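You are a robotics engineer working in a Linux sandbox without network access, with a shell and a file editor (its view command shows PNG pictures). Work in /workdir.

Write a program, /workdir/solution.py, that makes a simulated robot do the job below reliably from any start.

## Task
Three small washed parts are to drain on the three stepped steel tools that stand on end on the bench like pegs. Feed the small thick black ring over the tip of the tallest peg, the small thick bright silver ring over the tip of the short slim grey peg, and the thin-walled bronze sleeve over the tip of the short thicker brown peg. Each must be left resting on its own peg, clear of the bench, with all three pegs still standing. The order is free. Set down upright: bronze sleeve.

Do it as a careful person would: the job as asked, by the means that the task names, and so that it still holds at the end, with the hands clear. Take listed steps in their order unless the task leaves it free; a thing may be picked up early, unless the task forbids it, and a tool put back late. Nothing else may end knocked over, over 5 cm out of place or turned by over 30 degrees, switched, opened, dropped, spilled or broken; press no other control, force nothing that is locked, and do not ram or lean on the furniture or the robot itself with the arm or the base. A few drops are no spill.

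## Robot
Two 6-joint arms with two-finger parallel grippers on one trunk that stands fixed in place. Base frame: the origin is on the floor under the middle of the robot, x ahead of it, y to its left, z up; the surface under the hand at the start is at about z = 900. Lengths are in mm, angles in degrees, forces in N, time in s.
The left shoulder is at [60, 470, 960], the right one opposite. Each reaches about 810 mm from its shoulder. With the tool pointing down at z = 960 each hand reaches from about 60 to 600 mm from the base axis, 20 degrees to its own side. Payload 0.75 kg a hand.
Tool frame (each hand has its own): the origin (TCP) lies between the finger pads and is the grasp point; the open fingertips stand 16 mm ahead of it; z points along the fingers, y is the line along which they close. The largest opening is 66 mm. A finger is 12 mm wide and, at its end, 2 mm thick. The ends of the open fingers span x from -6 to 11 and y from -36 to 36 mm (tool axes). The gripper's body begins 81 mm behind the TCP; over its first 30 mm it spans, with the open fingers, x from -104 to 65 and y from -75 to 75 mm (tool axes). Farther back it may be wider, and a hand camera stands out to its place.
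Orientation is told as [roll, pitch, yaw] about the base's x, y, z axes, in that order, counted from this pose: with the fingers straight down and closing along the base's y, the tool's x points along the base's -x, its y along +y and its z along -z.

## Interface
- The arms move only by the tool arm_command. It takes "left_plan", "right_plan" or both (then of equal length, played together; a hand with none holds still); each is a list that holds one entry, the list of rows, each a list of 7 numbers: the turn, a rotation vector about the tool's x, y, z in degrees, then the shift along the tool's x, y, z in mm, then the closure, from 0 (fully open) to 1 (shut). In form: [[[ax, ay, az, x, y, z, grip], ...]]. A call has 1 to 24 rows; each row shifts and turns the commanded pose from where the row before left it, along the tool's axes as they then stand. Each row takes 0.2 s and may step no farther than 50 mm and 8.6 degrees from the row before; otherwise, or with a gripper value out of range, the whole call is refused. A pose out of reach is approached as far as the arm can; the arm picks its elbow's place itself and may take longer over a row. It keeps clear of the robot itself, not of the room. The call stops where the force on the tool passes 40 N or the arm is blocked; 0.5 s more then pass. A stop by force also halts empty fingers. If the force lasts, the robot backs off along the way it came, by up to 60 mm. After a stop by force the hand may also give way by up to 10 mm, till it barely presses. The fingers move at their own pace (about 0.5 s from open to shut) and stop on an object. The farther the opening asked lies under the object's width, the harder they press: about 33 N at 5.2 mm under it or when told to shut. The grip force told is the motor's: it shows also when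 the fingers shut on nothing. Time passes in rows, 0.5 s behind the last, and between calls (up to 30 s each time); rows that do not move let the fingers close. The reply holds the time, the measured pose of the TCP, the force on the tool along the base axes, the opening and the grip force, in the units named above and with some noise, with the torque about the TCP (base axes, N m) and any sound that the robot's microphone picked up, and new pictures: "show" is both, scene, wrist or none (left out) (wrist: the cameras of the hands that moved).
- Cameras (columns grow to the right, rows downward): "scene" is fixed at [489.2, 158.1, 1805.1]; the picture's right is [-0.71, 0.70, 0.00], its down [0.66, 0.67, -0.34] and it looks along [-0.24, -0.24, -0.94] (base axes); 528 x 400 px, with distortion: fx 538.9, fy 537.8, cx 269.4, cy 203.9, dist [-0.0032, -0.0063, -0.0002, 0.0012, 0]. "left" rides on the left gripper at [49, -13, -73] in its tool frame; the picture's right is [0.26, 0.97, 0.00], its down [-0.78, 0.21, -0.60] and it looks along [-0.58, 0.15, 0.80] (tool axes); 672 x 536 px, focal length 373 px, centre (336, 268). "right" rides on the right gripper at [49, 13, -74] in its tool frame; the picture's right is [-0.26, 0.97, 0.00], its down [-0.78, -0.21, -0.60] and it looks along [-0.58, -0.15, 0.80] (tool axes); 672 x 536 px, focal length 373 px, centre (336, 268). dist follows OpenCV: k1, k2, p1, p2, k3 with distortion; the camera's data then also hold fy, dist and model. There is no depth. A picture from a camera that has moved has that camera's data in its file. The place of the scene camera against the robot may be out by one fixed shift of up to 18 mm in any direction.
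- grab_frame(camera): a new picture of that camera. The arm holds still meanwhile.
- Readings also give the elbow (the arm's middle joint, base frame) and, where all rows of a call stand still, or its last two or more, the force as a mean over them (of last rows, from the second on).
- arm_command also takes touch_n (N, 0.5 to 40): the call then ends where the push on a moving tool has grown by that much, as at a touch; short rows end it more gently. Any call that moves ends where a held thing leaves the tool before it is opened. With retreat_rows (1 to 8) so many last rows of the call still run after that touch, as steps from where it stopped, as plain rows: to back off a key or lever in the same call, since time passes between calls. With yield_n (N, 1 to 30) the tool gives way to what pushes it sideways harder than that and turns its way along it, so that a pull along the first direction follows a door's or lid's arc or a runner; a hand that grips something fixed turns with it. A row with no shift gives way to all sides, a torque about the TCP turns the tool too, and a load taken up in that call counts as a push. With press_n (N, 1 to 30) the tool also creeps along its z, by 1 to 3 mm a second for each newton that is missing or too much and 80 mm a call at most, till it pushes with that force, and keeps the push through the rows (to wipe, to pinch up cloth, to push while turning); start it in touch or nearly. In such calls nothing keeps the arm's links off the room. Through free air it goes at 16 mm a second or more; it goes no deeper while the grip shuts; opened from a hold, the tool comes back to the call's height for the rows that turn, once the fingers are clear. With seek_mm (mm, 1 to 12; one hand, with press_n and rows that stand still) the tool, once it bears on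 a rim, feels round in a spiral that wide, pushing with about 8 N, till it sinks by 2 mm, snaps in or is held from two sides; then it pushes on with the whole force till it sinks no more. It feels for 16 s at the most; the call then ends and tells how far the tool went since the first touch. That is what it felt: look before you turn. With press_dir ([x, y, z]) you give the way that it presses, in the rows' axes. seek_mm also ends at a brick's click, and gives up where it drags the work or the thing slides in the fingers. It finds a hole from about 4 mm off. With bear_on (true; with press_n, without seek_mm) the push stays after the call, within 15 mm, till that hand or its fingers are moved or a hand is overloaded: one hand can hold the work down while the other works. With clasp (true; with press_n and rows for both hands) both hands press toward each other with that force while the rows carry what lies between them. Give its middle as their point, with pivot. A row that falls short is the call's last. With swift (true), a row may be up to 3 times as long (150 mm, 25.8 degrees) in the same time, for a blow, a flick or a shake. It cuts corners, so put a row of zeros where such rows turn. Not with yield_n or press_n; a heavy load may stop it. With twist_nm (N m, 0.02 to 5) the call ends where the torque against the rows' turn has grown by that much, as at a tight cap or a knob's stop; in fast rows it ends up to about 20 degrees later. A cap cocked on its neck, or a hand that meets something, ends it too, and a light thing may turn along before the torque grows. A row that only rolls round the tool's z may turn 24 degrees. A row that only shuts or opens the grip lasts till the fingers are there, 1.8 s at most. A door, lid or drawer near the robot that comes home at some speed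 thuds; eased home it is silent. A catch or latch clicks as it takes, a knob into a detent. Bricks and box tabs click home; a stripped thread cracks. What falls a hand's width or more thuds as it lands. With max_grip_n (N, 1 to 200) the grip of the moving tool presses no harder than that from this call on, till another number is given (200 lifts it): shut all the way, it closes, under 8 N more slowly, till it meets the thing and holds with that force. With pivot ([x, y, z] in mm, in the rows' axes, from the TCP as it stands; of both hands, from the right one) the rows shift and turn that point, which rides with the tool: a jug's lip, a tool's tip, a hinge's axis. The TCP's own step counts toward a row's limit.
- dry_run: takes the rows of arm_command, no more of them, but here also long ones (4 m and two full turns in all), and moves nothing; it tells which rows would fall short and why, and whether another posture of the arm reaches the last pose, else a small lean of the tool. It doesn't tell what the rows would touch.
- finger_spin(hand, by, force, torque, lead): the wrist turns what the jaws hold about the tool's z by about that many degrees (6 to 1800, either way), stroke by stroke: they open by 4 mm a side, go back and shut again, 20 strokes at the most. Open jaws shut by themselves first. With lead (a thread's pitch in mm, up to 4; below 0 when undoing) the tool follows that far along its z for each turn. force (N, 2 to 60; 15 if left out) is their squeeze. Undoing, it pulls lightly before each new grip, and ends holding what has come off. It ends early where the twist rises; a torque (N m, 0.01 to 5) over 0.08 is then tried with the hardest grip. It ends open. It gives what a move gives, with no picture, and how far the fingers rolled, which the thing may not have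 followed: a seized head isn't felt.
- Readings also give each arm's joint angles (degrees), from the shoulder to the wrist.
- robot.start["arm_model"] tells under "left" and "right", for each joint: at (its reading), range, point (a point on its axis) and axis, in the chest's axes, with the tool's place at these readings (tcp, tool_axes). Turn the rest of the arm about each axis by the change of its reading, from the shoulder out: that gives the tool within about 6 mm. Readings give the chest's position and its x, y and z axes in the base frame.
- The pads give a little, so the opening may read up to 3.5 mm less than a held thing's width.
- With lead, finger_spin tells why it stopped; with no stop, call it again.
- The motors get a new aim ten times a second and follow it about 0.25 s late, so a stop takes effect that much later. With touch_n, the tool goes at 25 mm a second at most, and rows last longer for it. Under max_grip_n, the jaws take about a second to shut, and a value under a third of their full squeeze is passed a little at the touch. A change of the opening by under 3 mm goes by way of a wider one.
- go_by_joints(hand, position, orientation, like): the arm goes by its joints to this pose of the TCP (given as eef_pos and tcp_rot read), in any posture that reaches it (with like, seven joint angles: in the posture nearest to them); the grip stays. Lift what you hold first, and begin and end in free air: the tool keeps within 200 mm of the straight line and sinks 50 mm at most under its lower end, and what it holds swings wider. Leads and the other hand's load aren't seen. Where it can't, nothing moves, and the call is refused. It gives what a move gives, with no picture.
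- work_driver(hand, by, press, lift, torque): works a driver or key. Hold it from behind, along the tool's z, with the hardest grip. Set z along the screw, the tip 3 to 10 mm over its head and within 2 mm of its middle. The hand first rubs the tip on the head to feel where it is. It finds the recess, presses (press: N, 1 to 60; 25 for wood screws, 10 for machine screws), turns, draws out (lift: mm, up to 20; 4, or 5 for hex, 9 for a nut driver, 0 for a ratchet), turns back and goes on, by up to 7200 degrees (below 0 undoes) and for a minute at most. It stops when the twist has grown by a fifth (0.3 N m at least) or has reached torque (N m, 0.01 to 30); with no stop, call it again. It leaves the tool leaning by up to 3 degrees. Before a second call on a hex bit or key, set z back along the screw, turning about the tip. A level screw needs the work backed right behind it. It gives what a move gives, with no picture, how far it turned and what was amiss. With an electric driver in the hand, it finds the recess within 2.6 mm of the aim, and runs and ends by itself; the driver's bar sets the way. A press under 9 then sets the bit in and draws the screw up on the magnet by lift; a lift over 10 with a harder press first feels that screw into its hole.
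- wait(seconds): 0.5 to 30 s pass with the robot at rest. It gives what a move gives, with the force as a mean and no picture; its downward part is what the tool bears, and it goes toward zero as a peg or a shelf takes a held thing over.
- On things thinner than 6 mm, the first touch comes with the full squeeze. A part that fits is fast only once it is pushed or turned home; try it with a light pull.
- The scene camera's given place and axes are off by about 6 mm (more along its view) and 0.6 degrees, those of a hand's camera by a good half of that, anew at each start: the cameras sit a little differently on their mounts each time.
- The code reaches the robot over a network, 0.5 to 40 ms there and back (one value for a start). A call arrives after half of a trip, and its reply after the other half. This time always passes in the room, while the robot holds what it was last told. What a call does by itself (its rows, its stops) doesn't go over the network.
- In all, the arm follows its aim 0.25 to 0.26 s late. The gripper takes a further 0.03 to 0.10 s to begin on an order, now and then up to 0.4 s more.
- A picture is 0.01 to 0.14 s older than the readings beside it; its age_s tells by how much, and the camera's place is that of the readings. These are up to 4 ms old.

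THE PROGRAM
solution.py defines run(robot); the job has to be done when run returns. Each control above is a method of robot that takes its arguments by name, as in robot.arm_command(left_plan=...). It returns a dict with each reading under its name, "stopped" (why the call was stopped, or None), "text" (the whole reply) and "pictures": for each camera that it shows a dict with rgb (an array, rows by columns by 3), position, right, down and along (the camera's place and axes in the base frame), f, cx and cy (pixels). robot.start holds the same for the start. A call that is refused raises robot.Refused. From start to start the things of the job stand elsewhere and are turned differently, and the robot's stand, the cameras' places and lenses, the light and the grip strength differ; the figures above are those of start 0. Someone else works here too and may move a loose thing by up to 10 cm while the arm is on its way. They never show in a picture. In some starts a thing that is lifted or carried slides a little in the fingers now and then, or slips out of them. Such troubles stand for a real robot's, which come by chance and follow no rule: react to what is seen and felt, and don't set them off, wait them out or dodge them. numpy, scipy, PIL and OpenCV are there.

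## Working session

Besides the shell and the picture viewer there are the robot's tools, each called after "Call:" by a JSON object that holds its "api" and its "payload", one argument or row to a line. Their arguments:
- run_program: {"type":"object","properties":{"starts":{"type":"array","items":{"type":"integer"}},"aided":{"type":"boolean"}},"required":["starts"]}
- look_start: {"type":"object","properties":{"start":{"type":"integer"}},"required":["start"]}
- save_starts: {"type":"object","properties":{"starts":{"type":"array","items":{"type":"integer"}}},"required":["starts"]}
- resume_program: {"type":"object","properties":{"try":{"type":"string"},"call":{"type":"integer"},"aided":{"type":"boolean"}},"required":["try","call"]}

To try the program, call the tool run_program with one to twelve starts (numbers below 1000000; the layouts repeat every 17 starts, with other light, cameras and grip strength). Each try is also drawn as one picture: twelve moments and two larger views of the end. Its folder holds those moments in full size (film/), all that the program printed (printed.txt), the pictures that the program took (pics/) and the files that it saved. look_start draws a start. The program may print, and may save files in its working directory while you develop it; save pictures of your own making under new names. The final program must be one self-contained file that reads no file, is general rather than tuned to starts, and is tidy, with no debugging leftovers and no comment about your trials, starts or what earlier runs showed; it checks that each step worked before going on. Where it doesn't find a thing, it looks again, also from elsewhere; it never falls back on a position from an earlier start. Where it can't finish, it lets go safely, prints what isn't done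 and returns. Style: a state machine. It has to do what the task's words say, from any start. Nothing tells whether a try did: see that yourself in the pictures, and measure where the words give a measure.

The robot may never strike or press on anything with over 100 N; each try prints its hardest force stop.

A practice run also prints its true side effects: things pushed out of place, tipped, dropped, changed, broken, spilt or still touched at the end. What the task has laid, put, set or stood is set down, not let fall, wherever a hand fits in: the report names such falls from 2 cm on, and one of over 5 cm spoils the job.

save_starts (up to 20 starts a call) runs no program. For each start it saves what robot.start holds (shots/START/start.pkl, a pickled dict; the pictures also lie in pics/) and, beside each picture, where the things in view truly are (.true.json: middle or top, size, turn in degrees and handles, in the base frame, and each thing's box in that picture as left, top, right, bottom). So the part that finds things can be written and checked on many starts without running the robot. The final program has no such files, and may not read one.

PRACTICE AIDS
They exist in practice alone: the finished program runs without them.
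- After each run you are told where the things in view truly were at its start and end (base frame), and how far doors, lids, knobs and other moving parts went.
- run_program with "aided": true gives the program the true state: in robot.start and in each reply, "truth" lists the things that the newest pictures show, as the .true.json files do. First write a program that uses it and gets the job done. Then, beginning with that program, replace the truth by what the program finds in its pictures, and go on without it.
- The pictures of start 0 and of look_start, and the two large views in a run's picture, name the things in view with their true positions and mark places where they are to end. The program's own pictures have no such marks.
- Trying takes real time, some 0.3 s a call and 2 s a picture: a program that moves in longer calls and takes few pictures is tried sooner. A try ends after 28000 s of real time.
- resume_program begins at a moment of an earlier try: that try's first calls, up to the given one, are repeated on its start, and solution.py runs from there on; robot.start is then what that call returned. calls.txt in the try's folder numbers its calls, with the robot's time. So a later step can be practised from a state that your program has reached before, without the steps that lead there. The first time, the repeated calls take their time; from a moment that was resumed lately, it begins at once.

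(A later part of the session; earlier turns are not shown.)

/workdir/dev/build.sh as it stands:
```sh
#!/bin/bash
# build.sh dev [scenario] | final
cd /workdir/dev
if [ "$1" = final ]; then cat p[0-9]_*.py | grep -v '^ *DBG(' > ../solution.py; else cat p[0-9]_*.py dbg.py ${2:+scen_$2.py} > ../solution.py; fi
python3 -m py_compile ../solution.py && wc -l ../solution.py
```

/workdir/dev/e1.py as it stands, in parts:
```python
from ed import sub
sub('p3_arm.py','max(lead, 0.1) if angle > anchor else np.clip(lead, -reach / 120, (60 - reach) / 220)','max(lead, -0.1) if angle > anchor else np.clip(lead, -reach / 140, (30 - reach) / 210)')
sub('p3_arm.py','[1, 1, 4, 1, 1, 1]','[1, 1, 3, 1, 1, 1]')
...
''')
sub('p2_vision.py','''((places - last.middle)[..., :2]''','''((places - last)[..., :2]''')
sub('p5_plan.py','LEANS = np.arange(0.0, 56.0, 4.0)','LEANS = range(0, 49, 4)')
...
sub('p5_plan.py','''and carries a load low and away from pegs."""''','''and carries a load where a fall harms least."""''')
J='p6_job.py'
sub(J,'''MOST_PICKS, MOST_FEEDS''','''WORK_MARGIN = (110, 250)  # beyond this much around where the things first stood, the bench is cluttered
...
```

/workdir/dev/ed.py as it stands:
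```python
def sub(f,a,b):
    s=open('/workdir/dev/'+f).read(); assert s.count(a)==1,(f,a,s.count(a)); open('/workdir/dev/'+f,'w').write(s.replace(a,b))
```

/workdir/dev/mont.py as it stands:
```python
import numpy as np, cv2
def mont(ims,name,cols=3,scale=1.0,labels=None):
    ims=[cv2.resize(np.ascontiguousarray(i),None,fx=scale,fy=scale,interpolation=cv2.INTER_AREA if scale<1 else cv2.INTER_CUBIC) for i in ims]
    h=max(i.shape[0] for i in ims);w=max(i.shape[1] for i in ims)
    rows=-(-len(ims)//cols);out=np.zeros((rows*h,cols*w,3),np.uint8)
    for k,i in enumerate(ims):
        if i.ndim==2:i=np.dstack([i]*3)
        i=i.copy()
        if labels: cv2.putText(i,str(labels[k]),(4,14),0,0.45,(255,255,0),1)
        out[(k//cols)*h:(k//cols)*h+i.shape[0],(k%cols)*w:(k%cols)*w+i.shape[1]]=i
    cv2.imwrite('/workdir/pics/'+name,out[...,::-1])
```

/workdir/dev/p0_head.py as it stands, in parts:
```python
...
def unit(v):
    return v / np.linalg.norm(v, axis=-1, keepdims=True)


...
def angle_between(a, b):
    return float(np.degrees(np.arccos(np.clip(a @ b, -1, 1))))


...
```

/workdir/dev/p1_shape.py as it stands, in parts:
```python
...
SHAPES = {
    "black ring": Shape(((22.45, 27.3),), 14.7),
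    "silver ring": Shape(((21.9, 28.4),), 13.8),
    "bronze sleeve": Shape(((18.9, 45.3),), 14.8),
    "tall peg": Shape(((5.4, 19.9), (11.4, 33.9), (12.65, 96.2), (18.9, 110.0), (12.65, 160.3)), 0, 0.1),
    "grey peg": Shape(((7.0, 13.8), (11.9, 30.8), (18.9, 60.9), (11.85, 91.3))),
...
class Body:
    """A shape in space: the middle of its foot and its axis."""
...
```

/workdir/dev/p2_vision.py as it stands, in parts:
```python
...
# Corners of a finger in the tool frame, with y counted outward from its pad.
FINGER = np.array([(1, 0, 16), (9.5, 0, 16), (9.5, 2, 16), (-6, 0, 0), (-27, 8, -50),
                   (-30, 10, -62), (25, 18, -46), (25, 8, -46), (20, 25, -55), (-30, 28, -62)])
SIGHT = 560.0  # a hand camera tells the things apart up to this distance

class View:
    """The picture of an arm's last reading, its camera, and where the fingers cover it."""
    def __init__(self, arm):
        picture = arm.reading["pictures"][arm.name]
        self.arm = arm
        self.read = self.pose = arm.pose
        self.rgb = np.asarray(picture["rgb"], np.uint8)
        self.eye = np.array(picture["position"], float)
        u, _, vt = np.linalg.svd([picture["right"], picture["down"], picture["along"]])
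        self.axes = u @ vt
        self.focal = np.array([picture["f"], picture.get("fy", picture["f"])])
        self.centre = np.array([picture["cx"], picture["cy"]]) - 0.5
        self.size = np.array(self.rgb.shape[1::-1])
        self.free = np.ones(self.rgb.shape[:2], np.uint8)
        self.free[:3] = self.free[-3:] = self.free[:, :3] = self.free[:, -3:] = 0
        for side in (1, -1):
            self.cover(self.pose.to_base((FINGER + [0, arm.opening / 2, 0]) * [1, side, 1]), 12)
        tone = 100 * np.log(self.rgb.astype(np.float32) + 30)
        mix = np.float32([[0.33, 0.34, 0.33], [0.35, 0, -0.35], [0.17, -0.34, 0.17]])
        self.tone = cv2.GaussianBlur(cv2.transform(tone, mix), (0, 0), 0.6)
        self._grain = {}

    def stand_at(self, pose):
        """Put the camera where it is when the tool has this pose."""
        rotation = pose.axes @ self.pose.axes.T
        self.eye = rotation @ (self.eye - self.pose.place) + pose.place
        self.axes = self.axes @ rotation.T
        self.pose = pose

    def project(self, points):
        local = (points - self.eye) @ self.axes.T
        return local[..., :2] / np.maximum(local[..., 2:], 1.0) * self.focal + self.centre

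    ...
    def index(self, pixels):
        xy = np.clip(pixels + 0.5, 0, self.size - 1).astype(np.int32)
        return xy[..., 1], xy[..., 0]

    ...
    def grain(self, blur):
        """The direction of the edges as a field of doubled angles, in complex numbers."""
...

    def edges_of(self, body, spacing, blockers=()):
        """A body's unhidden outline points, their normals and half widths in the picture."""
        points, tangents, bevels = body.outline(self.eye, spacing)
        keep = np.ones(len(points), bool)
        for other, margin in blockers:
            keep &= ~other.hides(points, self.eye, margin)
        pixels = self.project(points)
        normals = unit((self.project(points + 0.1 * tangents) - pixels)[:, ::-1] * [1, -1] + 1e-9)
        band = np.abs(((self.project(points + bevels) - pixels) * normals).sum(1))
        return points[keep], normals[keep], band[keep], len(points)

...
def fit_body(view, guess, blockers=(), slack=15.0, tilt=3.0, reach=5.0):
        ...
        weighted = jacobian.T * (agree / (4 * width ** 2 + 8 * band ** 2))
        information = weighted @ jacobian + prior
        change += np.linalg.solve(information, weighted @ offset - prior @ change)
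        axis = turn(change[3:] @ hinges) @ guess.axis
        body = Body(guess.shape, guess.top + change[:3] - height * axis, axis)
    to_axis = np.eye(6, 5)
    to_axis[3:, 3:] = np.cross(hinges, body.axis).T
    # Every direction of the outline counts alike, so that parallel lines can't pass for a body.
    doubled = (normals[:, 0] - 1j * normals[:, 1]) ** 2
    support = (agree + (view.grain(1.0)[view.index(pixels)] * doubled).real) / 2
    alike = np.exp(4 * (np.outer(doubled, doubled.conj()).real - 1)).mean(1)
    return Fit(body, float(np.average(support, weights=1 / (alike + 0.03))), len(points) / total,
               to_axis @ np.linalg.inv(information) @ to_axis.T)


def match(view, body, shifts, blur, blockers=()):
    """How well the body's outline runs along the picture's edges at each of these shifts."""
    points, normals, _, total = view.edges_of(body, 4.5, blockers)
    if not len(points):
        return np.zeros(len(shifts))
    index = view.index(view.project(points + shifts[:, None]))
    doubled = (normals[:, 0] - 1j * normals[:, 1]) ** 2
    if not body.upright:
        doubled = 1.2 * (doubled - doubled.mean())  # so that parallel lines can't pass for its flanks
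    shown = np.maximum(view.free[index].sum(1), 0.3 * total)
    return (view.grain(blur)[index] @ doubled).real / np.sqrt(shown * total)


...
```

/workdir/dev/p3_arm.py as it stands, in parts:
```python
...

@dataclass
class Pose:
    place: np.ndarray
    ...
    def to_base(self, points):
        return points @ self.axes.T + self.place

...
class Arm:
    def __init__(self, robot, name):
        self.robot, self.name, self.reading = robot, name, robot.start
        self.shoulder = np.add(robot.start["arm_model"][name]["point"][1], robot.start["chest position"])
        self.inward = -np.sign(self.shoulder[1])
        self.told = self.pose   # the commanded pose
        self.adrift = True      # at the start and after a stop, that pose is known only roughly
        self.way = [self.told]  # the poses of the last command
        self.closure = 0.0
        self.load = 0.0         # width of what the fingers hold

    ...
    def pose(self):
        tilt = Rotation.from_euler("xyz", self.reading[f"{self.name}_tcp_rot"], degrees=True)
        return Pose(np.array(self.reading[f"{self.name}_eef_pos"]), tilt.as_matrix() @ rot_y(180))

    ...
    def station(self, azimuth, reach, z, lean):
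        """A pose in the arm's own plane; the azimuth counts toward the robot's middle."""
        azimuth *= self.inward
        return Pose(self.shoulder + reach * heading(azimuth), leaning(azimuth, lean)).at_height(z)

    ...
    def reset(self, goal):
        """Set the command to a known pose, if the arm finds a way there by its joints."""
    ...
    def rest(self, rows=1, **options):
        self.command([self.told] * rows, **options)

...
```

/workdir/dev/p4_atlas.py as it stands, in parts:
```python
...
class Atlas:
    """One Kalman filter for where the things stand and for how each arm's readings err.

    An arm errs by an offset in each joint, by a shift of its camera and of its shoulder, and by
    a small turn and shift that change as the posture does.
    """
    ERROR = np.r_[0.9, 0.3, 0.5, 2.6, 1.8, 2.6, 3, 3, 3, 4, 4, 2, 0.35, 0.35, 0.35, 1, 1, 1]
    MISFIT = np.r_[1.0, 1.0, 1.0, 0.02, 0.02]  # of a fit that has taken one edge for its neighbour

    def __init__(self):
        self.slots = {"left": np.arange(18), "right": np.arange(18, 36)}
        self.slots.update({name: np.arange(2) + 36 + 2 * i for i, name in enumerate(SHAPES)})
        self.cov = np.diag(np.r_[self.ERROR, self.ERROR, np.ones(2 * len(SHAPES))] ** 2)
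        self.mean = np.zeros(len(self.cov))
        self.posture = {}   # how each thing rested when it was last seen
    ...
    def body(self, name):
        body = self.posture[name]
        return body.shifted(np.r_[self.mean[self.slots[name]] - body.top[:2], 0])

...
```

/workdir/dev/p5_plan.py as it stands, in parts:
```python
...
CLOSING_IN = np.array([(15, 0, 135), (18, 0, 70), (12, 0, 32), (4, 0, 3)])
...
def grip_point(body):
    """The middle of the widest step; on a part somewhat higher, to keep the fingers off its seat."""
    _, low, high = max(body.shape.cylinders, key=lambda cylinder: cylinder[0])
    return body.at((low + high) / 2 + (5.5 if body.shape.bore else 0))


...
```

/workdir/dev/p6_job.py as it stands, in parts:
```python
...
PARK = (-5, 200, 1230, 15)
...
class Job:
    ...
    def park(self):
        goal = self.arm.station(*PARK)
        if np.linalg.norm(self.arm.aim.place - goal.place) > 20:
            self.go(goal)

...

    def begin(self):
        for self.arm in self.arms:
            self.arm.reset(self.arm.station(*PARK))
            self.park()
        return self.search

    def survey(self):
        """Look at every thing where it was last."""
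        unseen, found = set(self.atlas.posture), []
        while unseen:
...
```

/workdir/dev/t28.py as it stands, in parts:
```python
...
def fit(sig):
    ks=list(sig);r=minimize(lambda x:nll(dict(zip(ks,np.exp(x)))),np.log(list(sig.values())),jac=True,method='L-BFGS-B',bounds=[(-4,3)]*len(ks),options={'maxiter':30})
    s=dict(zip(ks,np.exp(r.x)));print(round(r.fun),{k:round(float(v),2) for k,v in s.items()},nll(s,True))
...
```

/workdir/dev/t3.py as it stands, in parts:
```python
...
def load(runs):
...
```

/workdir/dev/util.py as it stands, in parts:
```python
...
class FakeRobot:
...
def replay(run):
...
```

View /workdir/pics/v.png

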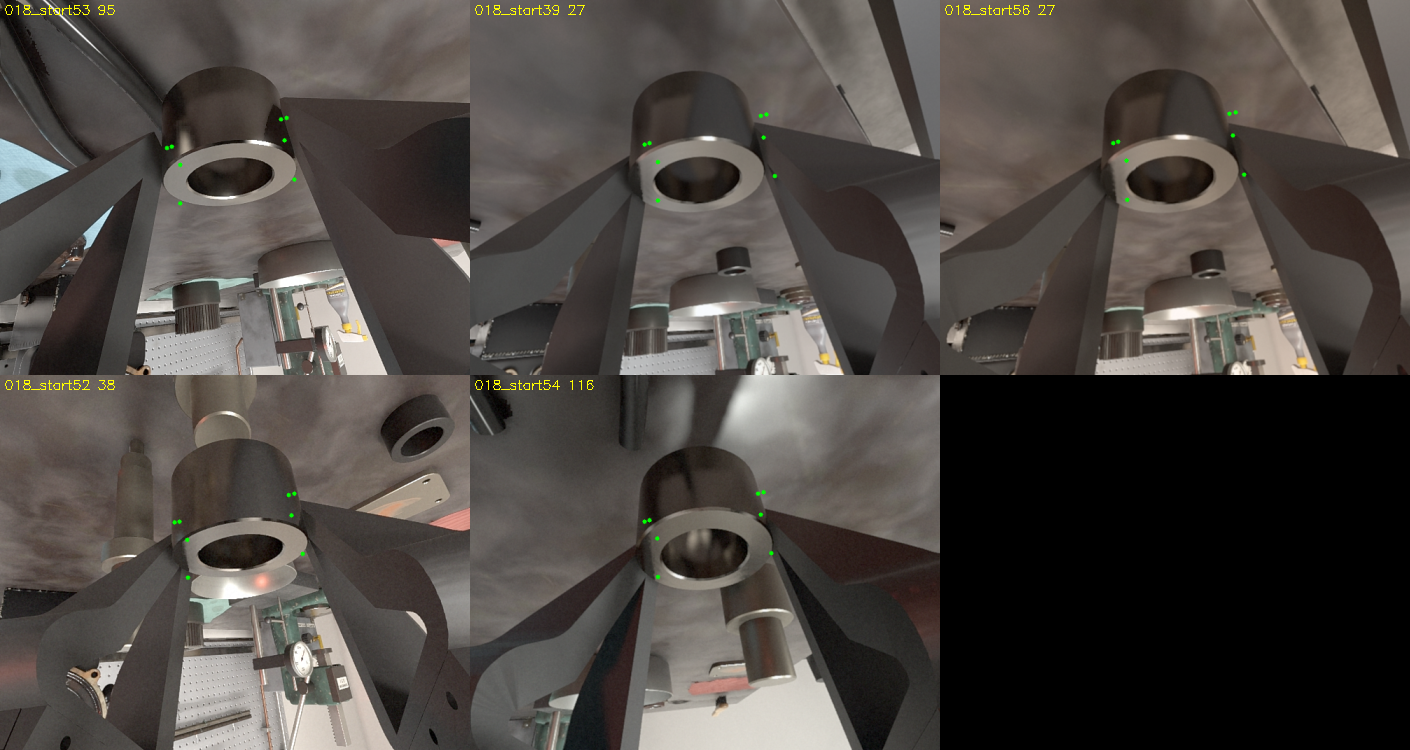

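```bash
cd /workdir/dev; cat > t31.py <<'E'
# collect open-finger pictures per run and arm
from util import *
D={}
for d in sorted(glob.glob('/workdir/runs/01[678]_*')):
    r=os.path.basename(d);st,L=pickle.load(open(d+'/log.pkl','rb'))
    for h in('left','right'):
        keep=lambda o:{k:(v if k!='pictures' else {h:v[h]}) for k,v in o.items() if k!='truth'}
        D[r,h]=[keep(st)]+[keep(o) for k,o in L if h in (o.get('pictures') or {}) and o[h+'_width']>65][:7]
pickle.dump(D,open('fing.pkl','wb'))
E
python3 t31.py; cat > t32.py <<'E'
from util import *
D=pickle.load(open('fing.pkl','rb'));ims=[];lab=[]
for key in [('018_start53','right'),('018_start39','right'),('018_start44','left')]:
    a=Arm(FakeRobot(D[key][0]),key[1]);G=[]
    for o in D[key]:
        a.reading=o;v=View(a);v.free[:]=1;G.append(v.grain(1.0))
    for g in (np.mean(G[:2],0),np.mean(G,0)):
        im=cv2.cvtColor((255*np.clip(np.abs(g),0,1)).astype('uint8'),cv2.COLOR_GRAY2RGB)
        for s in (1,-1):
            for p in v.project(v.pose.to_base((FINGER+[0,a.opening/2,0])*[1,s,1])): cv2.circle(im,tuple(p.astype(int).tolist()),3,(0,255,0),-1)
        ims.append(im);lab.append(str(key))
mont(ims[::2]+ims[1::2],'v.png',3,0.8,lab[::2]+lab[1::2])
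E
python3 t32.py
```

```text
(no output)
```

View /workdir/pics/v.png

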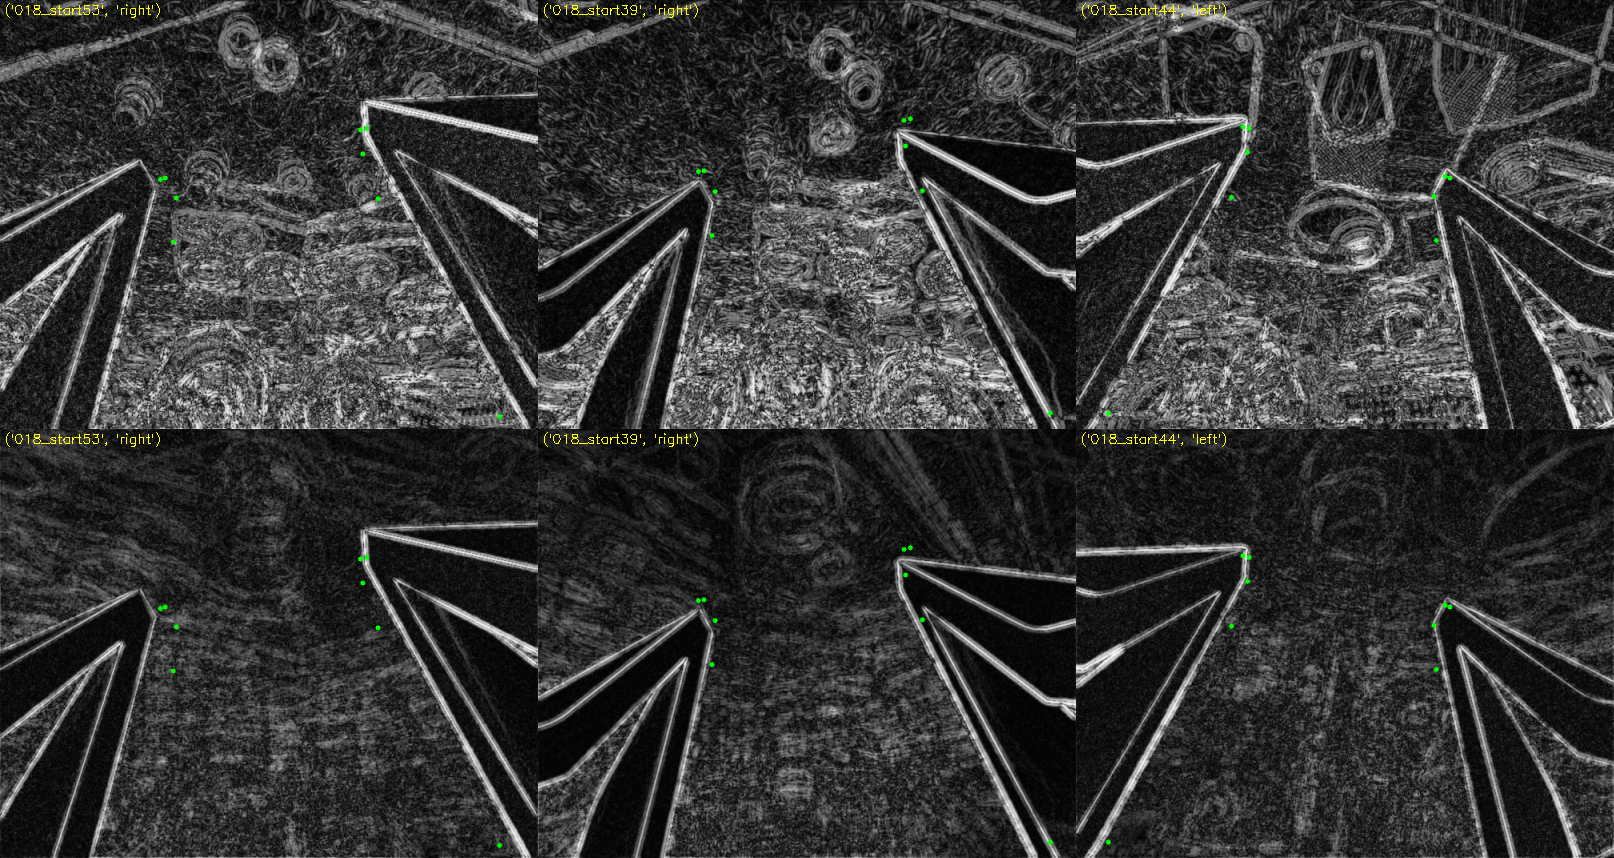

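```bash
cd /workdir/dev; cat > t33.py <<'E'
from util import *
from scipy.optimize import minimize
D=pickle.load(open('fing.pkl','rb'));S={}
for key,L in D.items():
    k2=(int(key[0].split('start')[1])%17,key[1])
    if len(L)<4 or (k2 in S and S[k2][3]>=len(L)): continue
    a=Arm(FakeRobot(L[0]),key[1]);G=[];G2=[]
    for o in L:
        a.reading=o;v=View(a);v.free[:]=1;G.append(v.grain(1.0));G2.append(v.grain(3.0))
    v.stand_at(Pose(np.zeros(3),np.eye(3)));S[k2]=(v,np.mean(G,0),np.mean(G2,0),len(L),key)
print(len(S))
v=S[44%17,'left'][0]
def back(px,y):
    r=np.r_[(np.array(px)-v.centre)/v.focal,1]@v.axes;return v.eye+r*(y-v.eye[1])/r[1]
for px in [(214,149),(212.5,186),(12,482),(30,206),(179,204),(6,304),(17,426),(0,152)]: print(px,back(px,-33))
pickle.dump({k:(s[0].eye,s[0].axes,s[0].focal,s[0].centre,s[1],s[2],s[4]) for k,s in S.items()},open('fing2.pkl','wb'))
E
python3 t33.py
```

```text
34
(214, 149) [ 13.73 -33.    12.18]
(212.5, 186) [  3.64 -33.    13.34]
(12, 482) [  6.13 -33.   -57.89]
(30, 206) [ 30.25 -33.   -47.37]
(179, 204) [ 11.71 -33.   -11.83]
(6, 304) [ 24.06 -33.   -52.26]
(17, 426) [ 11.53 -33.   -55.34]
(0, 152) [ 35.25 -33.   -48.83]
```

```bash
cd /workdir/dev; cat > t34.py <<'E'
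from util import *
from scipy.optimize import minimize
from scipy.ndimage import map_coordinates as mc
S=pickle.load(open('fing2.pkl','rb'))
def mk(s):
    v=View.__new__(View);v.eye,v.axes,v.focal,v.centre=s[:4];v.size=np.array([672,536]);return v
V={k:mk(s) for k,s in S.items()}
# nodes: A tip top, B tip bottom, C inner far, D pad upper far, F apex, G, H
P=np.array([(13.7,0,12.2),(3.6,0,13.3),(5.2,0,-30),(25.5,0,-30),(11.7,0,-11.8),(20.3,0,-40),(11.6,0,-40)]);P+=[-2,0,2]
SEG=[(0,1),(1,2),(0,3),(4,5),(4,6)]
def pts(P):
    t=np.linspace(.05,.95,14)[:,None];p=np.vstack([P[a]+t*(P[b]-P[a]) for a,b in SEG]);d=np.vstack([0*t+unit(P[b]-P[a]) for a,b in SEG])
    p=p+[0,33,0];return np.vstack([p,p*[1,-1,1]]),np.vstack([d,d*[1,-1,1]])
def score(k,P,sh,lev,fast=False):
    v=V[k];p,d=pts(P);n=unit(v.project(p+.1*d)-v.project(p));dd=-(n[:,0]-1j*n[:,1])**2
    px=v.project(p+np.atleast_2d(sh)[:,None]);g=S[k][lev]
    if fast: return (g[v.index(px)]@dd).real/len(p)
    return (mc(g,[px[...,1],px[...,0]],order=1)@dd).real/len(p)
grid=np.array(list(itertools.product(np.arange(-12,12.1,1),repeat=3)))
SH={k:grid[score(k,P,grid,5,True).argmax()] for k in S}
for it,lev in enumerate([5,5,5,4,4,4]):
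    if it==2: SH={k:grid[score(k,P,grid,5,True).argmax()] for k in S}
    for k in S: SH[k]=minimize(lambda x:-score(k,P,x,lev)[0],SH[k],method='Nelder-Mead',options=dict(initial_simplex=SH[k]+np.vstack([np.zeros(3),.5*np.eye(3)]),xatol=.03,fatol=1e-3)).x
    free=np.ones_like(P,bool);free[:2,1]=False
    def f(x):
        Q=P.copy();Q[free]=x;return -np.mean([score(k,Q,SH[k],lev,True)[0] for k in S])+2e-5*((Q-P)**2).sum()
    from scipy.optimize import approx_fprime
    r=minimize(f,P[free],method='L-BFGS-B',jac=lambda x:np.array([(f(x+e)-f(x-e))/.3 for e in .15*np.eye(len(x))]),options=dict(maxiter=25));P[free]=r.x
    m=np.mean(list(SH.values()),0)*[1,0,1];P+=m;SH={k:s-m for k,s in SH.items()}
    print(it,-r.fun,m,np.std(list(SH.values()),0))
print(P)
for k in S: print(k,SH[k],round(score(k,P,SH[k],4)[0],2),end=' | ')
pickle.dump((P,SH),open('fing3.pkl','wb'))
E
time timeout 550 python3 t34.py
```

```text
0 0.6119739537991128 [-2.47  0.    1.28] [3.52 2.29 3.16]
1 0.6383083940613774 [-0.02  0.    0.13] [3.65 2.39 3.15]
2 0.6396620902109079 [ 0.02  0.   -0.03] [3.68 2.4  3.19]
3 0.5486573786483773 [-0.1   0.    0.31] [3.75 2.4  3.2 ]
4 0.5530778325313244 [0.01 0.   0.01] [3.76 2.4  3.22]
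5 0.5532724319419317 [ 0.01  0.   -0.  ] [3.76 2.4  3.22]
[[  9.28   0.    16.46]
 [ -1.19   0.    16.55]
 [ -2.25  -0.71 -25.82]
 [ 17.45   4.68 -26.25]
 [  5.06   2.    -8.81]
 [ 10.04   5.88 -38.1 ]
 [ 13.07  -3.99 -34.99]]
(0, 'left') [-2.25 -0.89  1.09] 0.56 | (0, 'right') [ 5.86 -1.73  0.36] 0.59 | (1, 'left') [10.45  1.1  -2.53] 0.47 | (1, 'right') [-1.16  2.91  3.28] 0.58 | (2, 'left') [ 1.51 -3.57  1.19] 0.4 | (2, 'right') [-3.42 -0.41  0.49] 0.6 | (3, 'left') [ 3.14 -0.59 -0.33] 0.55 | (3, 'right') [ 5.56  0.49 -7.64] 0.51 | (4, 'left') [ 2.65  2.48 -5.68] 0.47 | (4, 'right') [ 4.27  3.09 -1.79] 0.56 | (5, 'left') [-2.99 -0.74  3.98] 0.51 | (5, 'right') [-1.88 -2.4  -1.96] 0.59 | (6, 'left') [-2.14 -3.55 -2.66] 0.58 | (6, 'right') [-4.93  2.19  5.01] 0.59 | (7, 'left') [-0.43  0.09  0.09] 0.59 | (7, 'right') [ 5.9   6.5  -6.56] 0.44 | (8, 'left') [-0.96  1.27  0.52] 0.56 | (8, 'right') [-1.35  3.54 -3.69] 0.58 | (9, 'left') [-3.64  4.72  7.24] 0.5 | (9, 'right') [-4.28  1.06  1.48] 0.57 | (10, 'left') [ 3.3  -1.04 -0.71] 0.51 | (10, 'right') [-3.44  3.    0.77] 0.62 | (11, 'left') [ 3.14 -1.82  0.3 ] 0.45 | (11, 'right') [-2.31  0.06  4.16] 0.61 | (12, 'left') [-1.63  0.15 -1.81] 0.51 | (12, 'right') [-2.06  2.48  4.32] 0.53 | (13, 'left') [-4.32  0.49 -0.47] 0.6 | (13, 'right') [ 2.37  1.   -3.64] 0.52 | (14, 'left') [-1.37 -1.56  1.  ] 0.58 | (14, 'right') [ 2.46  1.78 -1.87] 0.52 | (15, 'left') [2.54 2.59 0.79] 0.54 | (15, 'right') [ 0.96 -1.06  0.39] 0.65 | (16, 'left') [-7.1  -2.72  3.92] 0.51 | (16, 'right') [-2.45 -3.82  0.95] 0.55 | 
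real	1m27.834s
user	1m37.944s
sys	0m2.005s
```

```bash
cd /workdir/dev; cat > /tmp/e.py <<'E'
import sys;sys.path.insert(0,'/workdir/dev')
from ed import sub
f='p2_vision.py'
sub(f,'''SIGHT = 560.0''','''# The edges by which its tip is known in a picture.
FINGER_EDGES = np.array([[(9.3, 0, 16.5), (-1.2, 0, 16.5)], [(-1.2, 0, 16.5), (-2.3, -0.7, -25.8)],
                         [(9.3, 0, 16.5), (17.5, 4.7, -26.3)], [(5.1, 2, -8.8), (10, 5.9, -38.1)],
                         [(5.1, 2, -8.8), (13.1, -4, -35)]])
SIGHT = 560.0''')
sub(f,'''        self.eye = np.array(picture["position"], float)
''','''        self.eye = picture["position"] + self.pose.axes @ arm.mount
''')
sub(f,'''@dataclass
class Fit:''','''def doubled(normals):
    """What the grain is to be multiplied by to tell how well it agrees with these normals."""
    return (normals[:, 0] - 1j * normals[:, 1]) ** 2


def mount_error(views):
    """How far a hand camera sits from its given place, by where the fingers show in its views."""
    view = views[0]
    ends = FINGER_EDGES + [0, view.arm.opening / 2, 0]
    ends = view.pose.to_base(np.vstack([ends, ends * [1, -1, 1]]))
    points = np.linspace(ends[:, 0], ends[:, 1], 16)[1:-1].reshape(-1, 3)
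    normals = view.normals(points, np.tile(unit(ends[:, 1] - ends[:, 0]), (14, 1)))
    cube, best = np.array(list(itertools.product(range(-14, 15), repeat=3))), np.zeros(3)
    for each in views:
        each.free[3:-3, 3:-3] = 1
    for step, blur in [(1.0, 3.0), (0.15, 1.5)]:
        grain, shifts = sum(each.grain(blur) for each in views), best + step * cube
        index = view.index(view.project(points - (shifts @ view.pose.axes.T)[:, None]))
        best = shifts[(grain[index] @ doubled(normals)).real.argmax()]
    return best


@dataclass
class Fit:''')
sub(f,'''    def edges_of(self, body''','''    def normals(self, points, tangents):
        along = self.project(points + 0.1 * tangents) - self.project(points)
        return unit(along[:, ::-1] * [1, -1] + 1e-9)

    def edges_of(self, body''')
sub(f,'''        pixels = self.project(points)
        normals = unit((self.project(points + 0.1 * tangents) - pixels)[:, ::-1] * [1, -1] + 1e-9)
        band = np.abs(((self.project(points + bevels) - pixels) * normals).sum(1))
''','''        normals = self.normals(points, tangents)
        band = np.abs(((self.project(points + bevels) - self.project(points)) * normals).sum(1))
''')
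sub(f,'''    doubled = (normals[:, 0] - 1j * normals[:, 1]) ** 2
    support = (agree + (view.grain(1.0)[view.index(pixels)] * doubled).real) / 2
    alike = np.exp(4 * (np.outer(doubled, doubled.conj()).real - 1)).mean(1)
''','''    angles = doubled(normals)
    support = (agree + (view.grain(1.0)[view.index(pixels)] * angles).real) / 2
    alike = np.exp(4 * (np.outer(angles, angles.conj()).real - 1)).mean(1)
''')
sub(f,'''    doubled = (normals[:, 0] - 1j * normals[:, 1]) ** 2
    if not body.upright:
        doubled = 1.2 * (doubled - doubled.mean())  #''','''    angles = doubled(normals)
    if not body.upright:
        angles = 1.2 * (angles - angles.mean())  #''')
sub(f,"[index] @ doubled).real","[index] @ angles).real")
sub('p3_arm.py','''        self.closure = 0.0
        self.load = 0.0  ''','''        self.mount = np.zeros(3)  # of the camera, from its given place
        self.closure = 0.0
        self.load = 0.0  ''')
E
python3 /tmp/e.py; cat > t35.py <<'E'
from util import *
D=pickle.load(open('fing.pkl','rb'));M={};E=[];t=time.time()
for key,L in D.items():
    a=Arm(FakeRobot(L[0]),key[1]);V=[]
    for o in L: a.reading=o;V.append(View(a))
    m=mount_error(V);M[key]=m;E.append([np.linalg.norm(mount_error(w)-m) for w in (V[:1],V[:2],V[1:2])])
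print(time.time()-t);print(np.percentile(E,[50,90,100],axis=0));print(np.mean(list(M.values()),0),np.std(list(M.values()),0),np.abs(list(M.values())).max(0),M['018_start53','right'])
pickle.dump(M,open('mounts.pkl','wb'))
E
python3 t35.py
```

```text
109.66541171073914
[[0.34 0.21 0.75]
 [1.65 0.63 1.21]
 [4.69 1.47 2.03]]
[ 0.91 -0.1  -0.2 ] [3.88 2.27 3.24] [11.85  5.45  8.7 ] [-11.85   1.3    8.7 ]
```

```bash
cd /workdir/dev; cat > t36.py <<'E'
from util import *
import re
M=pickle.load(open('mounts.pkl','rb'));R=[]
for d in sorted(glob.glob('/workdir/runs/01[678]_*')):
    r=os.path.basename(d);cur=None;st,L=pickle.load(open(d+'/log.pkl','rb'))
    for l in open(d+'/dbg.txt'):
        w=l.split();n=[float(x) for x in re.findall(r'-?\d+\.?\d*',l)]
        if w[1]=='PLAN': name=w[2]+' '+w[3];arm=w[4];lean=w[6];cur=None
        elif w[1]=='grip': cur=dict(r=r,c=w[0],name=name,arm=arm,lean=lean,op=n[1],held=[],slip='',g=CLOSING_IN[-1]+M[r,arm],op2=L[int(w[0])][1][arm+'_width']);R.append(cur)
        elif w[1]=='held' and cur: cur['held'].append((grip_point(Body(SHAPES[name],np.array(n[3:6]),unit(np.array(n[6:9]))))+M[r,arm],unit(np.array(n[6:9]))))
        elif w[1]=='STATE' and cur and w[2] in('recover','lower','back_off','set_down'): cur['slip']+=w[2]+' '
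for c in sorted(R,key=lambda c:c['g'][0]):
    h=c['held'];print(c['r'][-2:],c['name'][:3],c['lean'],c['g'].round(0).astype(int),c['op'],c['op2'],*((h[0][0].round(0).astype(int),round(np.linalg.norm(h[-1][0]-h[0][0]),1),round(angle_between(h[0][1],h[-1][1]))) if h else ()),c['slip'])
E
python3 t36.py
```

```text
53 bla 32 [-8  1 12] 43.3 42.9 [-8  2 13] 0.8 3 
53 sil 28 [-8  1 12] 42.2 42.2 [-6  2 13] 1.0 0 
53 bro 28 [-8  1 12] 36.1 36.1 [-8 -2 12] 2.0 6 
35 sil 32 [-6 -1  6] 42.9 42.5 [-7  0  6] 0.2 0 
35 bla 48 [-6 -1  6] 44.7 42.9 [-7 -1  8] 3.3 6 set_down lower 
35 bla 48 [-6 -1  6] 45.9 30.0 recover 
35 bla 48 [-6 -1  6] 43.2 43.2 [-6  1  7] 2.9 5 back_off 
41 bro 24 [-2 -5  8] 38.5 38.5 [-1  0 11] 3.4 2 
41 sil 48 [-2 -5  8] 42.0 42.0 [-1  1  7] 0.4 1 back_off 
34 bro 24 [0 2 2] 36.4 36.4 [-2 -1  5] 0.8 0 back_off 
34 sil 32 [0 2 2] 45.4 45.4 [-1 -1  1] 0.5 1 
37 bla 32 [0 0 4] 46.2 46.2 [0 0 4] 0.3 1 
37 bro 28 [ 1  0 10] 38.4 38.4 [ 1  1 13] 4.0 2 back_off 
37 sil 20 [ 1  0 10] 41.9 41.9 [1 0 8] 2.0 0 
48 sil 28 [ 1 -2  4] 41.9 41.9 [1 0 5] 0.6 0 
48 bro 28 [ 1 -2  4] 36.1 36.1 [ 1 -2  5] 4.6 2 
38 sil 28 [ 1 -2  5] 44.9 44.9 [0 0 5] 2.2 1 
38 bro 24 [ 1 -2  5] 38.9 38.9 [1 0 5] 0.5 0 
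44 bla 40 [1 0 3] 44.1 43.8 [ 2 -1  2] 3.0 3 set_down lower 
44 bla 40 [1 0 3] 42.9 29.9 recover 
44 bla 40 [1 0 3] 42.9 42.9 [ 2 -1  3] 1.5 3 set_down lower 
44 bla 40 [1 0 3] 42.9 44.1 recover 
44 bla 40 [1 0 3] 42.9 42.9 [ 3 -1  2] 0.3 0 set_down lower 
44 bla 40 [1 0 3] 42.9 42.9 [ 3 -1  3] 0.5 0 set_down lower 
44 bla 40 [1 0 3] 42.9 42.9 [ 3 -1  3] 0.9 0 set_down lower 
44 bla 40 [1 0 3] 42.9 42.9 [ 3 -1  3] 1.9 4 
44 bla 40 [1 0 3] 43.5 43.5 [ 1 -1  3] 0.2 0 
38 bla 40 [ 1 -3  7] 45.8 45.8 [1 0 8] 3.0 3 
45 bla 32 [1 1 2] 44.0 43.7 [2 0 2] 0.8 1 
47 bro 24 [ 2 -2  7] 36.3 36.0 [3 0 7] 1.9 6 back_off back_off back_off back_off 
54 bla 32 [2 4 3] 46.2 46.2 [2 0 2] 1.1 0 
49 bla 28 [ 3 -3  2] 46.3 46.3 [2 0 3] 0.9 0 
49 sil 44 [ 3 -3  2] 42.4 42.4 [3 0 1] 0.4 1 back_off 
55 sil 28 [3 0 7] 44.1 44.1 [3 1 9] 0.9 0 
55 bro 24 [3 0 7] 39.0 39.0 [4 0 8] 1.6 2 
49 bro 24 [3 2 2] 36.1 36.1 [ 4 -1  2] 1.2 0 
41 bla 28 [ 5 -1  3] 43.6 43.6 [ 6 -1  3] 1.4 1 back_off 
46 bla 44 [ 5 -1  5] 46.2 46.2 [ 5 -1  5] 2.6 1 
42 bla 28 [ 5 -1  3] 42.9 42.9 [7 1 2] 0.4 0 
46 sil 24 [ 5 -3 -2] 43.4 43.4 [ 7  2 -2] 4.4 6 
46 bro 28 [ 5 -3 -2] 37.8 37.8 [ 7 -1 -1] 1.2 0 
35 bro 28 [ 6 -2 -1] 36.1 36.1 [ 8  0 -1] 0.2 0 
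34 bla 28 [6 1 2] 44.3 44.3 [6 0 2] 0.4 0 
51 bro 24 [6 0 0] 36.6 36.6 [6 0 0] 1.5 0 
51 sil 32 [6 0 0] 43.5 29.1 recover 
51 sil 32 [6 0 0] 43.5 43.5 [ 6 -1 -2] 2.1 2 
39 sil 24 [6 3 6] 42.5 42.5 [ 6 -1  6] 1.7 0 
39 bla 48 [6 3 6] 43.5 43.5 [ 5 -1  4] 48.5 10 back_off back_off set_down lower 
39 bla 36 [6 3 6] 43.2 43.2 [ 6 -2  5] 1.0 2 set_down lower 
39 tal 28 [6 3 6] 37.7 37.7 [6 2 5] 3.1 55 set_down lower 
39 bro 8 [6 3 6] 39.1 39.1 [7 0 6] 3.3 1 
39 sil 24 [6 3 5] 42.8 42.5 [ 6 -1  6] 21.3 32 back_off recover 
39 bla 48 [6 3 5] 43.5 43.5 [ 6 -1  4] 4.0 7 back_off 
39 bro 4 [6 3 5] 36.0 36.0 [6 1 3] 1.2 0 
39 sil 24 [6 3 5] 42.2 42.2 [ 7 -1  6] 2.3 0 
39 bla 48 [6 3 5] 43.2 43.2 [ 4 -1  3] 0.4 1 
39 bro 4 [6 3 5] 36.4 36.4 [6 1 4] 1.3 0 
48 bla 40 [7 2 2] 44.9 30.0 recover 
48 bla 40 [7 2 2] 43.4 43.4 [ 7 -1  0] 1.4 2 
40 bla 48 [7 4 6] 43.6 43.6 [7 1 5] 0.9 3 
45 bro 28 [ 7  0 -1] 37.0 37.0 [ 7 -1 -3] 1.8 0 
45 sil 48 [ 7  0 -1] 43.4 43.4 [ 7  0 -1] 0.4 0 
50 bro 28 [7 3 3] 38.8 38.8 [ 7 -1  3] 0.5 0 
50 sil 48 [7 3 3] 42.1 42.1 [ 9 -1  2] 1.2 1 
56 sil 24 [7 1 5] 42.0 42.0 [ 7 -2  5] 3.0 4 
56 bla 48 [7 1 5] 43.0 43.0 [ 9 -1  5] 0.6 3 
56 bro 4 [7 1 5] 36.1 35.9 [ 6  1 30] 0.0 0 lower 
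56 bro 20 [7 1 5] 38.6 38.6 [ 8 -2  5] 1.2 0 
42 bro 28 [ 7 -3  6] 36.3 36.3 [9 0 6] 1.1 1 
42 sil 32 [ 7 -3  6] 42.2 42.2 [8 1 6] 2.3 0 
43 bro 32 [ 7 -2  2] 38.4 38.4 [8 0 2] 1.0 0 
43 sil 48 [ 7 -2  2] 42.4 42.4 [10 -1  1] 0.6 1 
36 sil 28 [8 0 3] 45.2 45.2 [ 8 -1  3] 0.0 0 recover 
36 bla 32 [8 0 3] 43.3 43.3 [10 -1  3] 0.5 0 
36 sil 24 [8 0 3] 42.5 42.5 [ 8 -1  3] 0.4 0 
36 bro 28 [8 0 3] 36.3 36.3 [9 2 5] 2.8 1 
51 bla 28 [ 8 -3 -1] 44.1 44.1 [8 1 0] 1.3 0 
52 bla 48 [ 8  0 -2] 43.2 43.2 [ 7  0 -3] 1.0 0 
44 bro 28 [ 8 -1  2] 37.1 37.1 [ 9 -1  2] 2.7 0 
44 sil 40 [ 8 -1  2] 42.9 42.9 [ 9 -1  2] 2.7 0 
44 bro 24 [ 8 -1  2] 37.1 37.1 [11 -1  2] 1.4 0 
44 sil 28 [ 8 -1  2] 43.5 43.5 [ 9 -1  1] 3.5 0 
47 sil 40 [8 0 4] 41.9 29.1 recover 
47 sil 40 [8 0 4] 41.9 41.9 [9 2 3] 1.3 0 
47 bla 40 [8 0 4] 43.4 43.4 [7 0 4] 0.9 0 
43 bla 44 [ 9 -4 -4] 42.0 42.0 [ 9  0 -5] 0.5 1 
40 bro 28 [ 9 -3 -1] 36.4 36.4 [ 9 -1  1] 2.4 0 
40 sil 44 [ 9 -3 -1] 41.0 41.0 [10 -1 -2] 6.7 1 
52 sil 32 [ 9  0 -2] 43.0 43.0 [11  1 -2] 1.4 1 
52 bro 28 [ 9  0 -2] 36.2 36.2 [ 9  1 -2] 0.3 0 
50 bla 36 [10  3  0] 42.8 42.8 [11  1 -1] 1.7 7 
55 bla 40 [10  4  1] 42.9 42.9 [10 -1  1] 0.4 0 
54 bro 28 [11  0  5] 36.0 36.0 [14  0  7] 2.9 1 
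54 sil 20 [11  0  5] 41.9 41.9 [12 -1  4] 2.6 4 
```

```bash
cd /workdir/dev; cat > /tmp/e.py <<'E'
import sys;sys.path.insert(0,'/workdir/dev')
from ed import sub
sub('p6_job.py','''    def begin(self):
        for self.arm in self.arms:
            self.arm.reset(self.arm.station(*PARK))
            self.park()
''','''    def begin(self):
        """Park the arms and see how their cameras sit."""
        for self.arm in self.arms:
            first = View(self.arm)
            self.arm.reset(self.arm.station(*PARK))
            self.park()
            self.arm.rest(show="wrist")
            self.arm.mount = mount_error([first, View(self.arm)])
''')
sub('p4_atlas.py',"2.6, 3, 3, 3, 4, 4, 2,","2.6, 1.2, 1.2, 1.2, 4, 4, 2,")
sub('p2_vision.py',"[1, side, 1]), 12)","[1, side, 1]), 7)")
sub('p2_vision.py',"[(1, 0, 16), (9.5, 0, 16), (9.5, 2, 16), (-6, 0, 0), (-27, 8, -50),","[(-1.5, 0, 16.5), (9.5, 0, 16.5), (9.5, 2, 16.5), (-3, -1, -26), (-27, 8, -50),")
sub('p2_vision.py',"[(1.0, 3.0), (0.15, 1.5)]","[(1.1, 3.0), (0.15, 1.5)]")
E
python3 /tmp/e.py; python3 - <<'E'
from util import *
M=pickle.load(open('mounts.pkl','rb'));ims=[];lab=[]
for r,c in [('018_start53',19),('018_start53',95),('018_start54',116),('018_start54',27),('018_start44',56),('018_start53',131)]:
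    for i,a,k,o in replay(r):
        if i>=c and o.get('pictures'):
            a.mount=M[r,a.name];v=View(a);im=(255*(v.rgb/255.)**.6).astype('uint8');im[cv2.Canny(v.free*255,50,100)>0]=(0,255,0);ims.append(im);lab.append(f'{r} {i}');break
mont(ims,'v.png',3,0.7,lab)
E
```

```text
(no output)
```

View /workdir/pics/v.png

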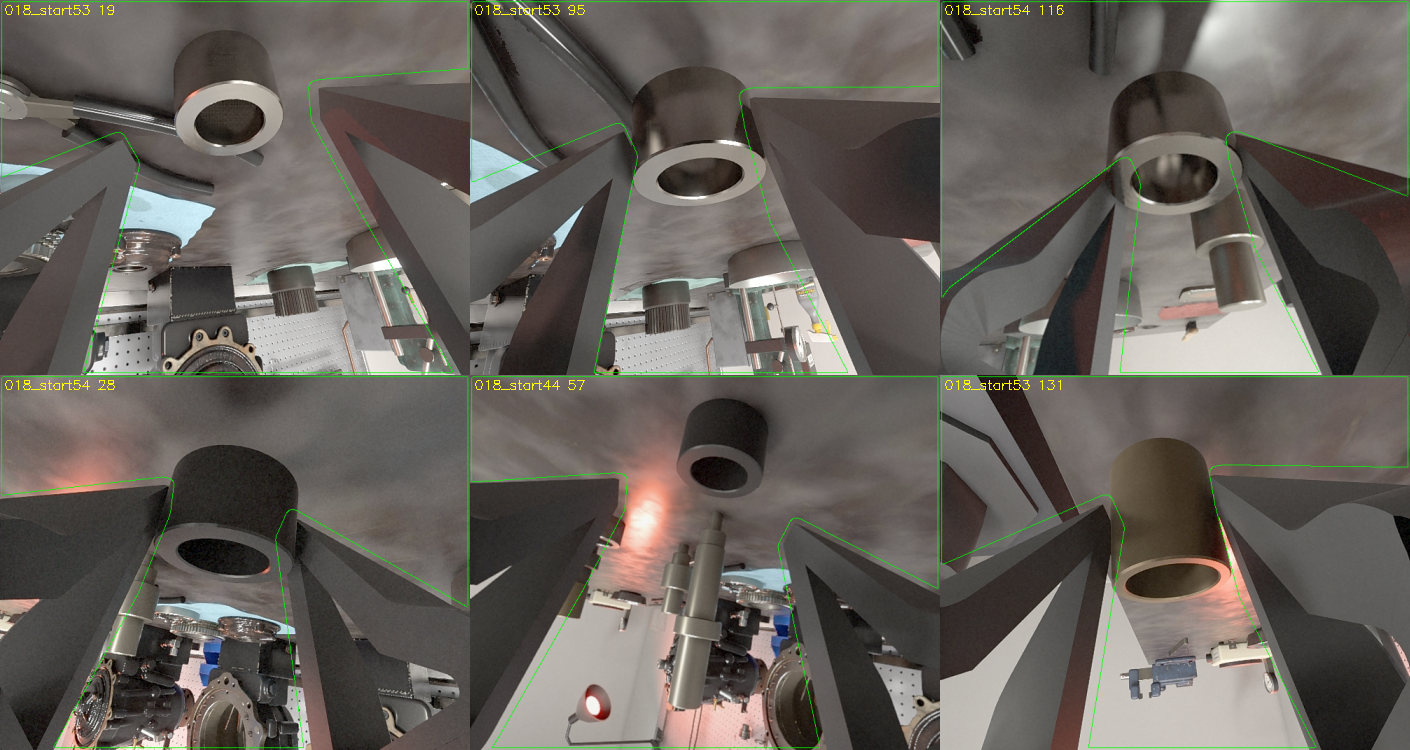

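```bash
cd /workdir/dev; ./build.sh dev
```

```text
1576 ../solution.py
```

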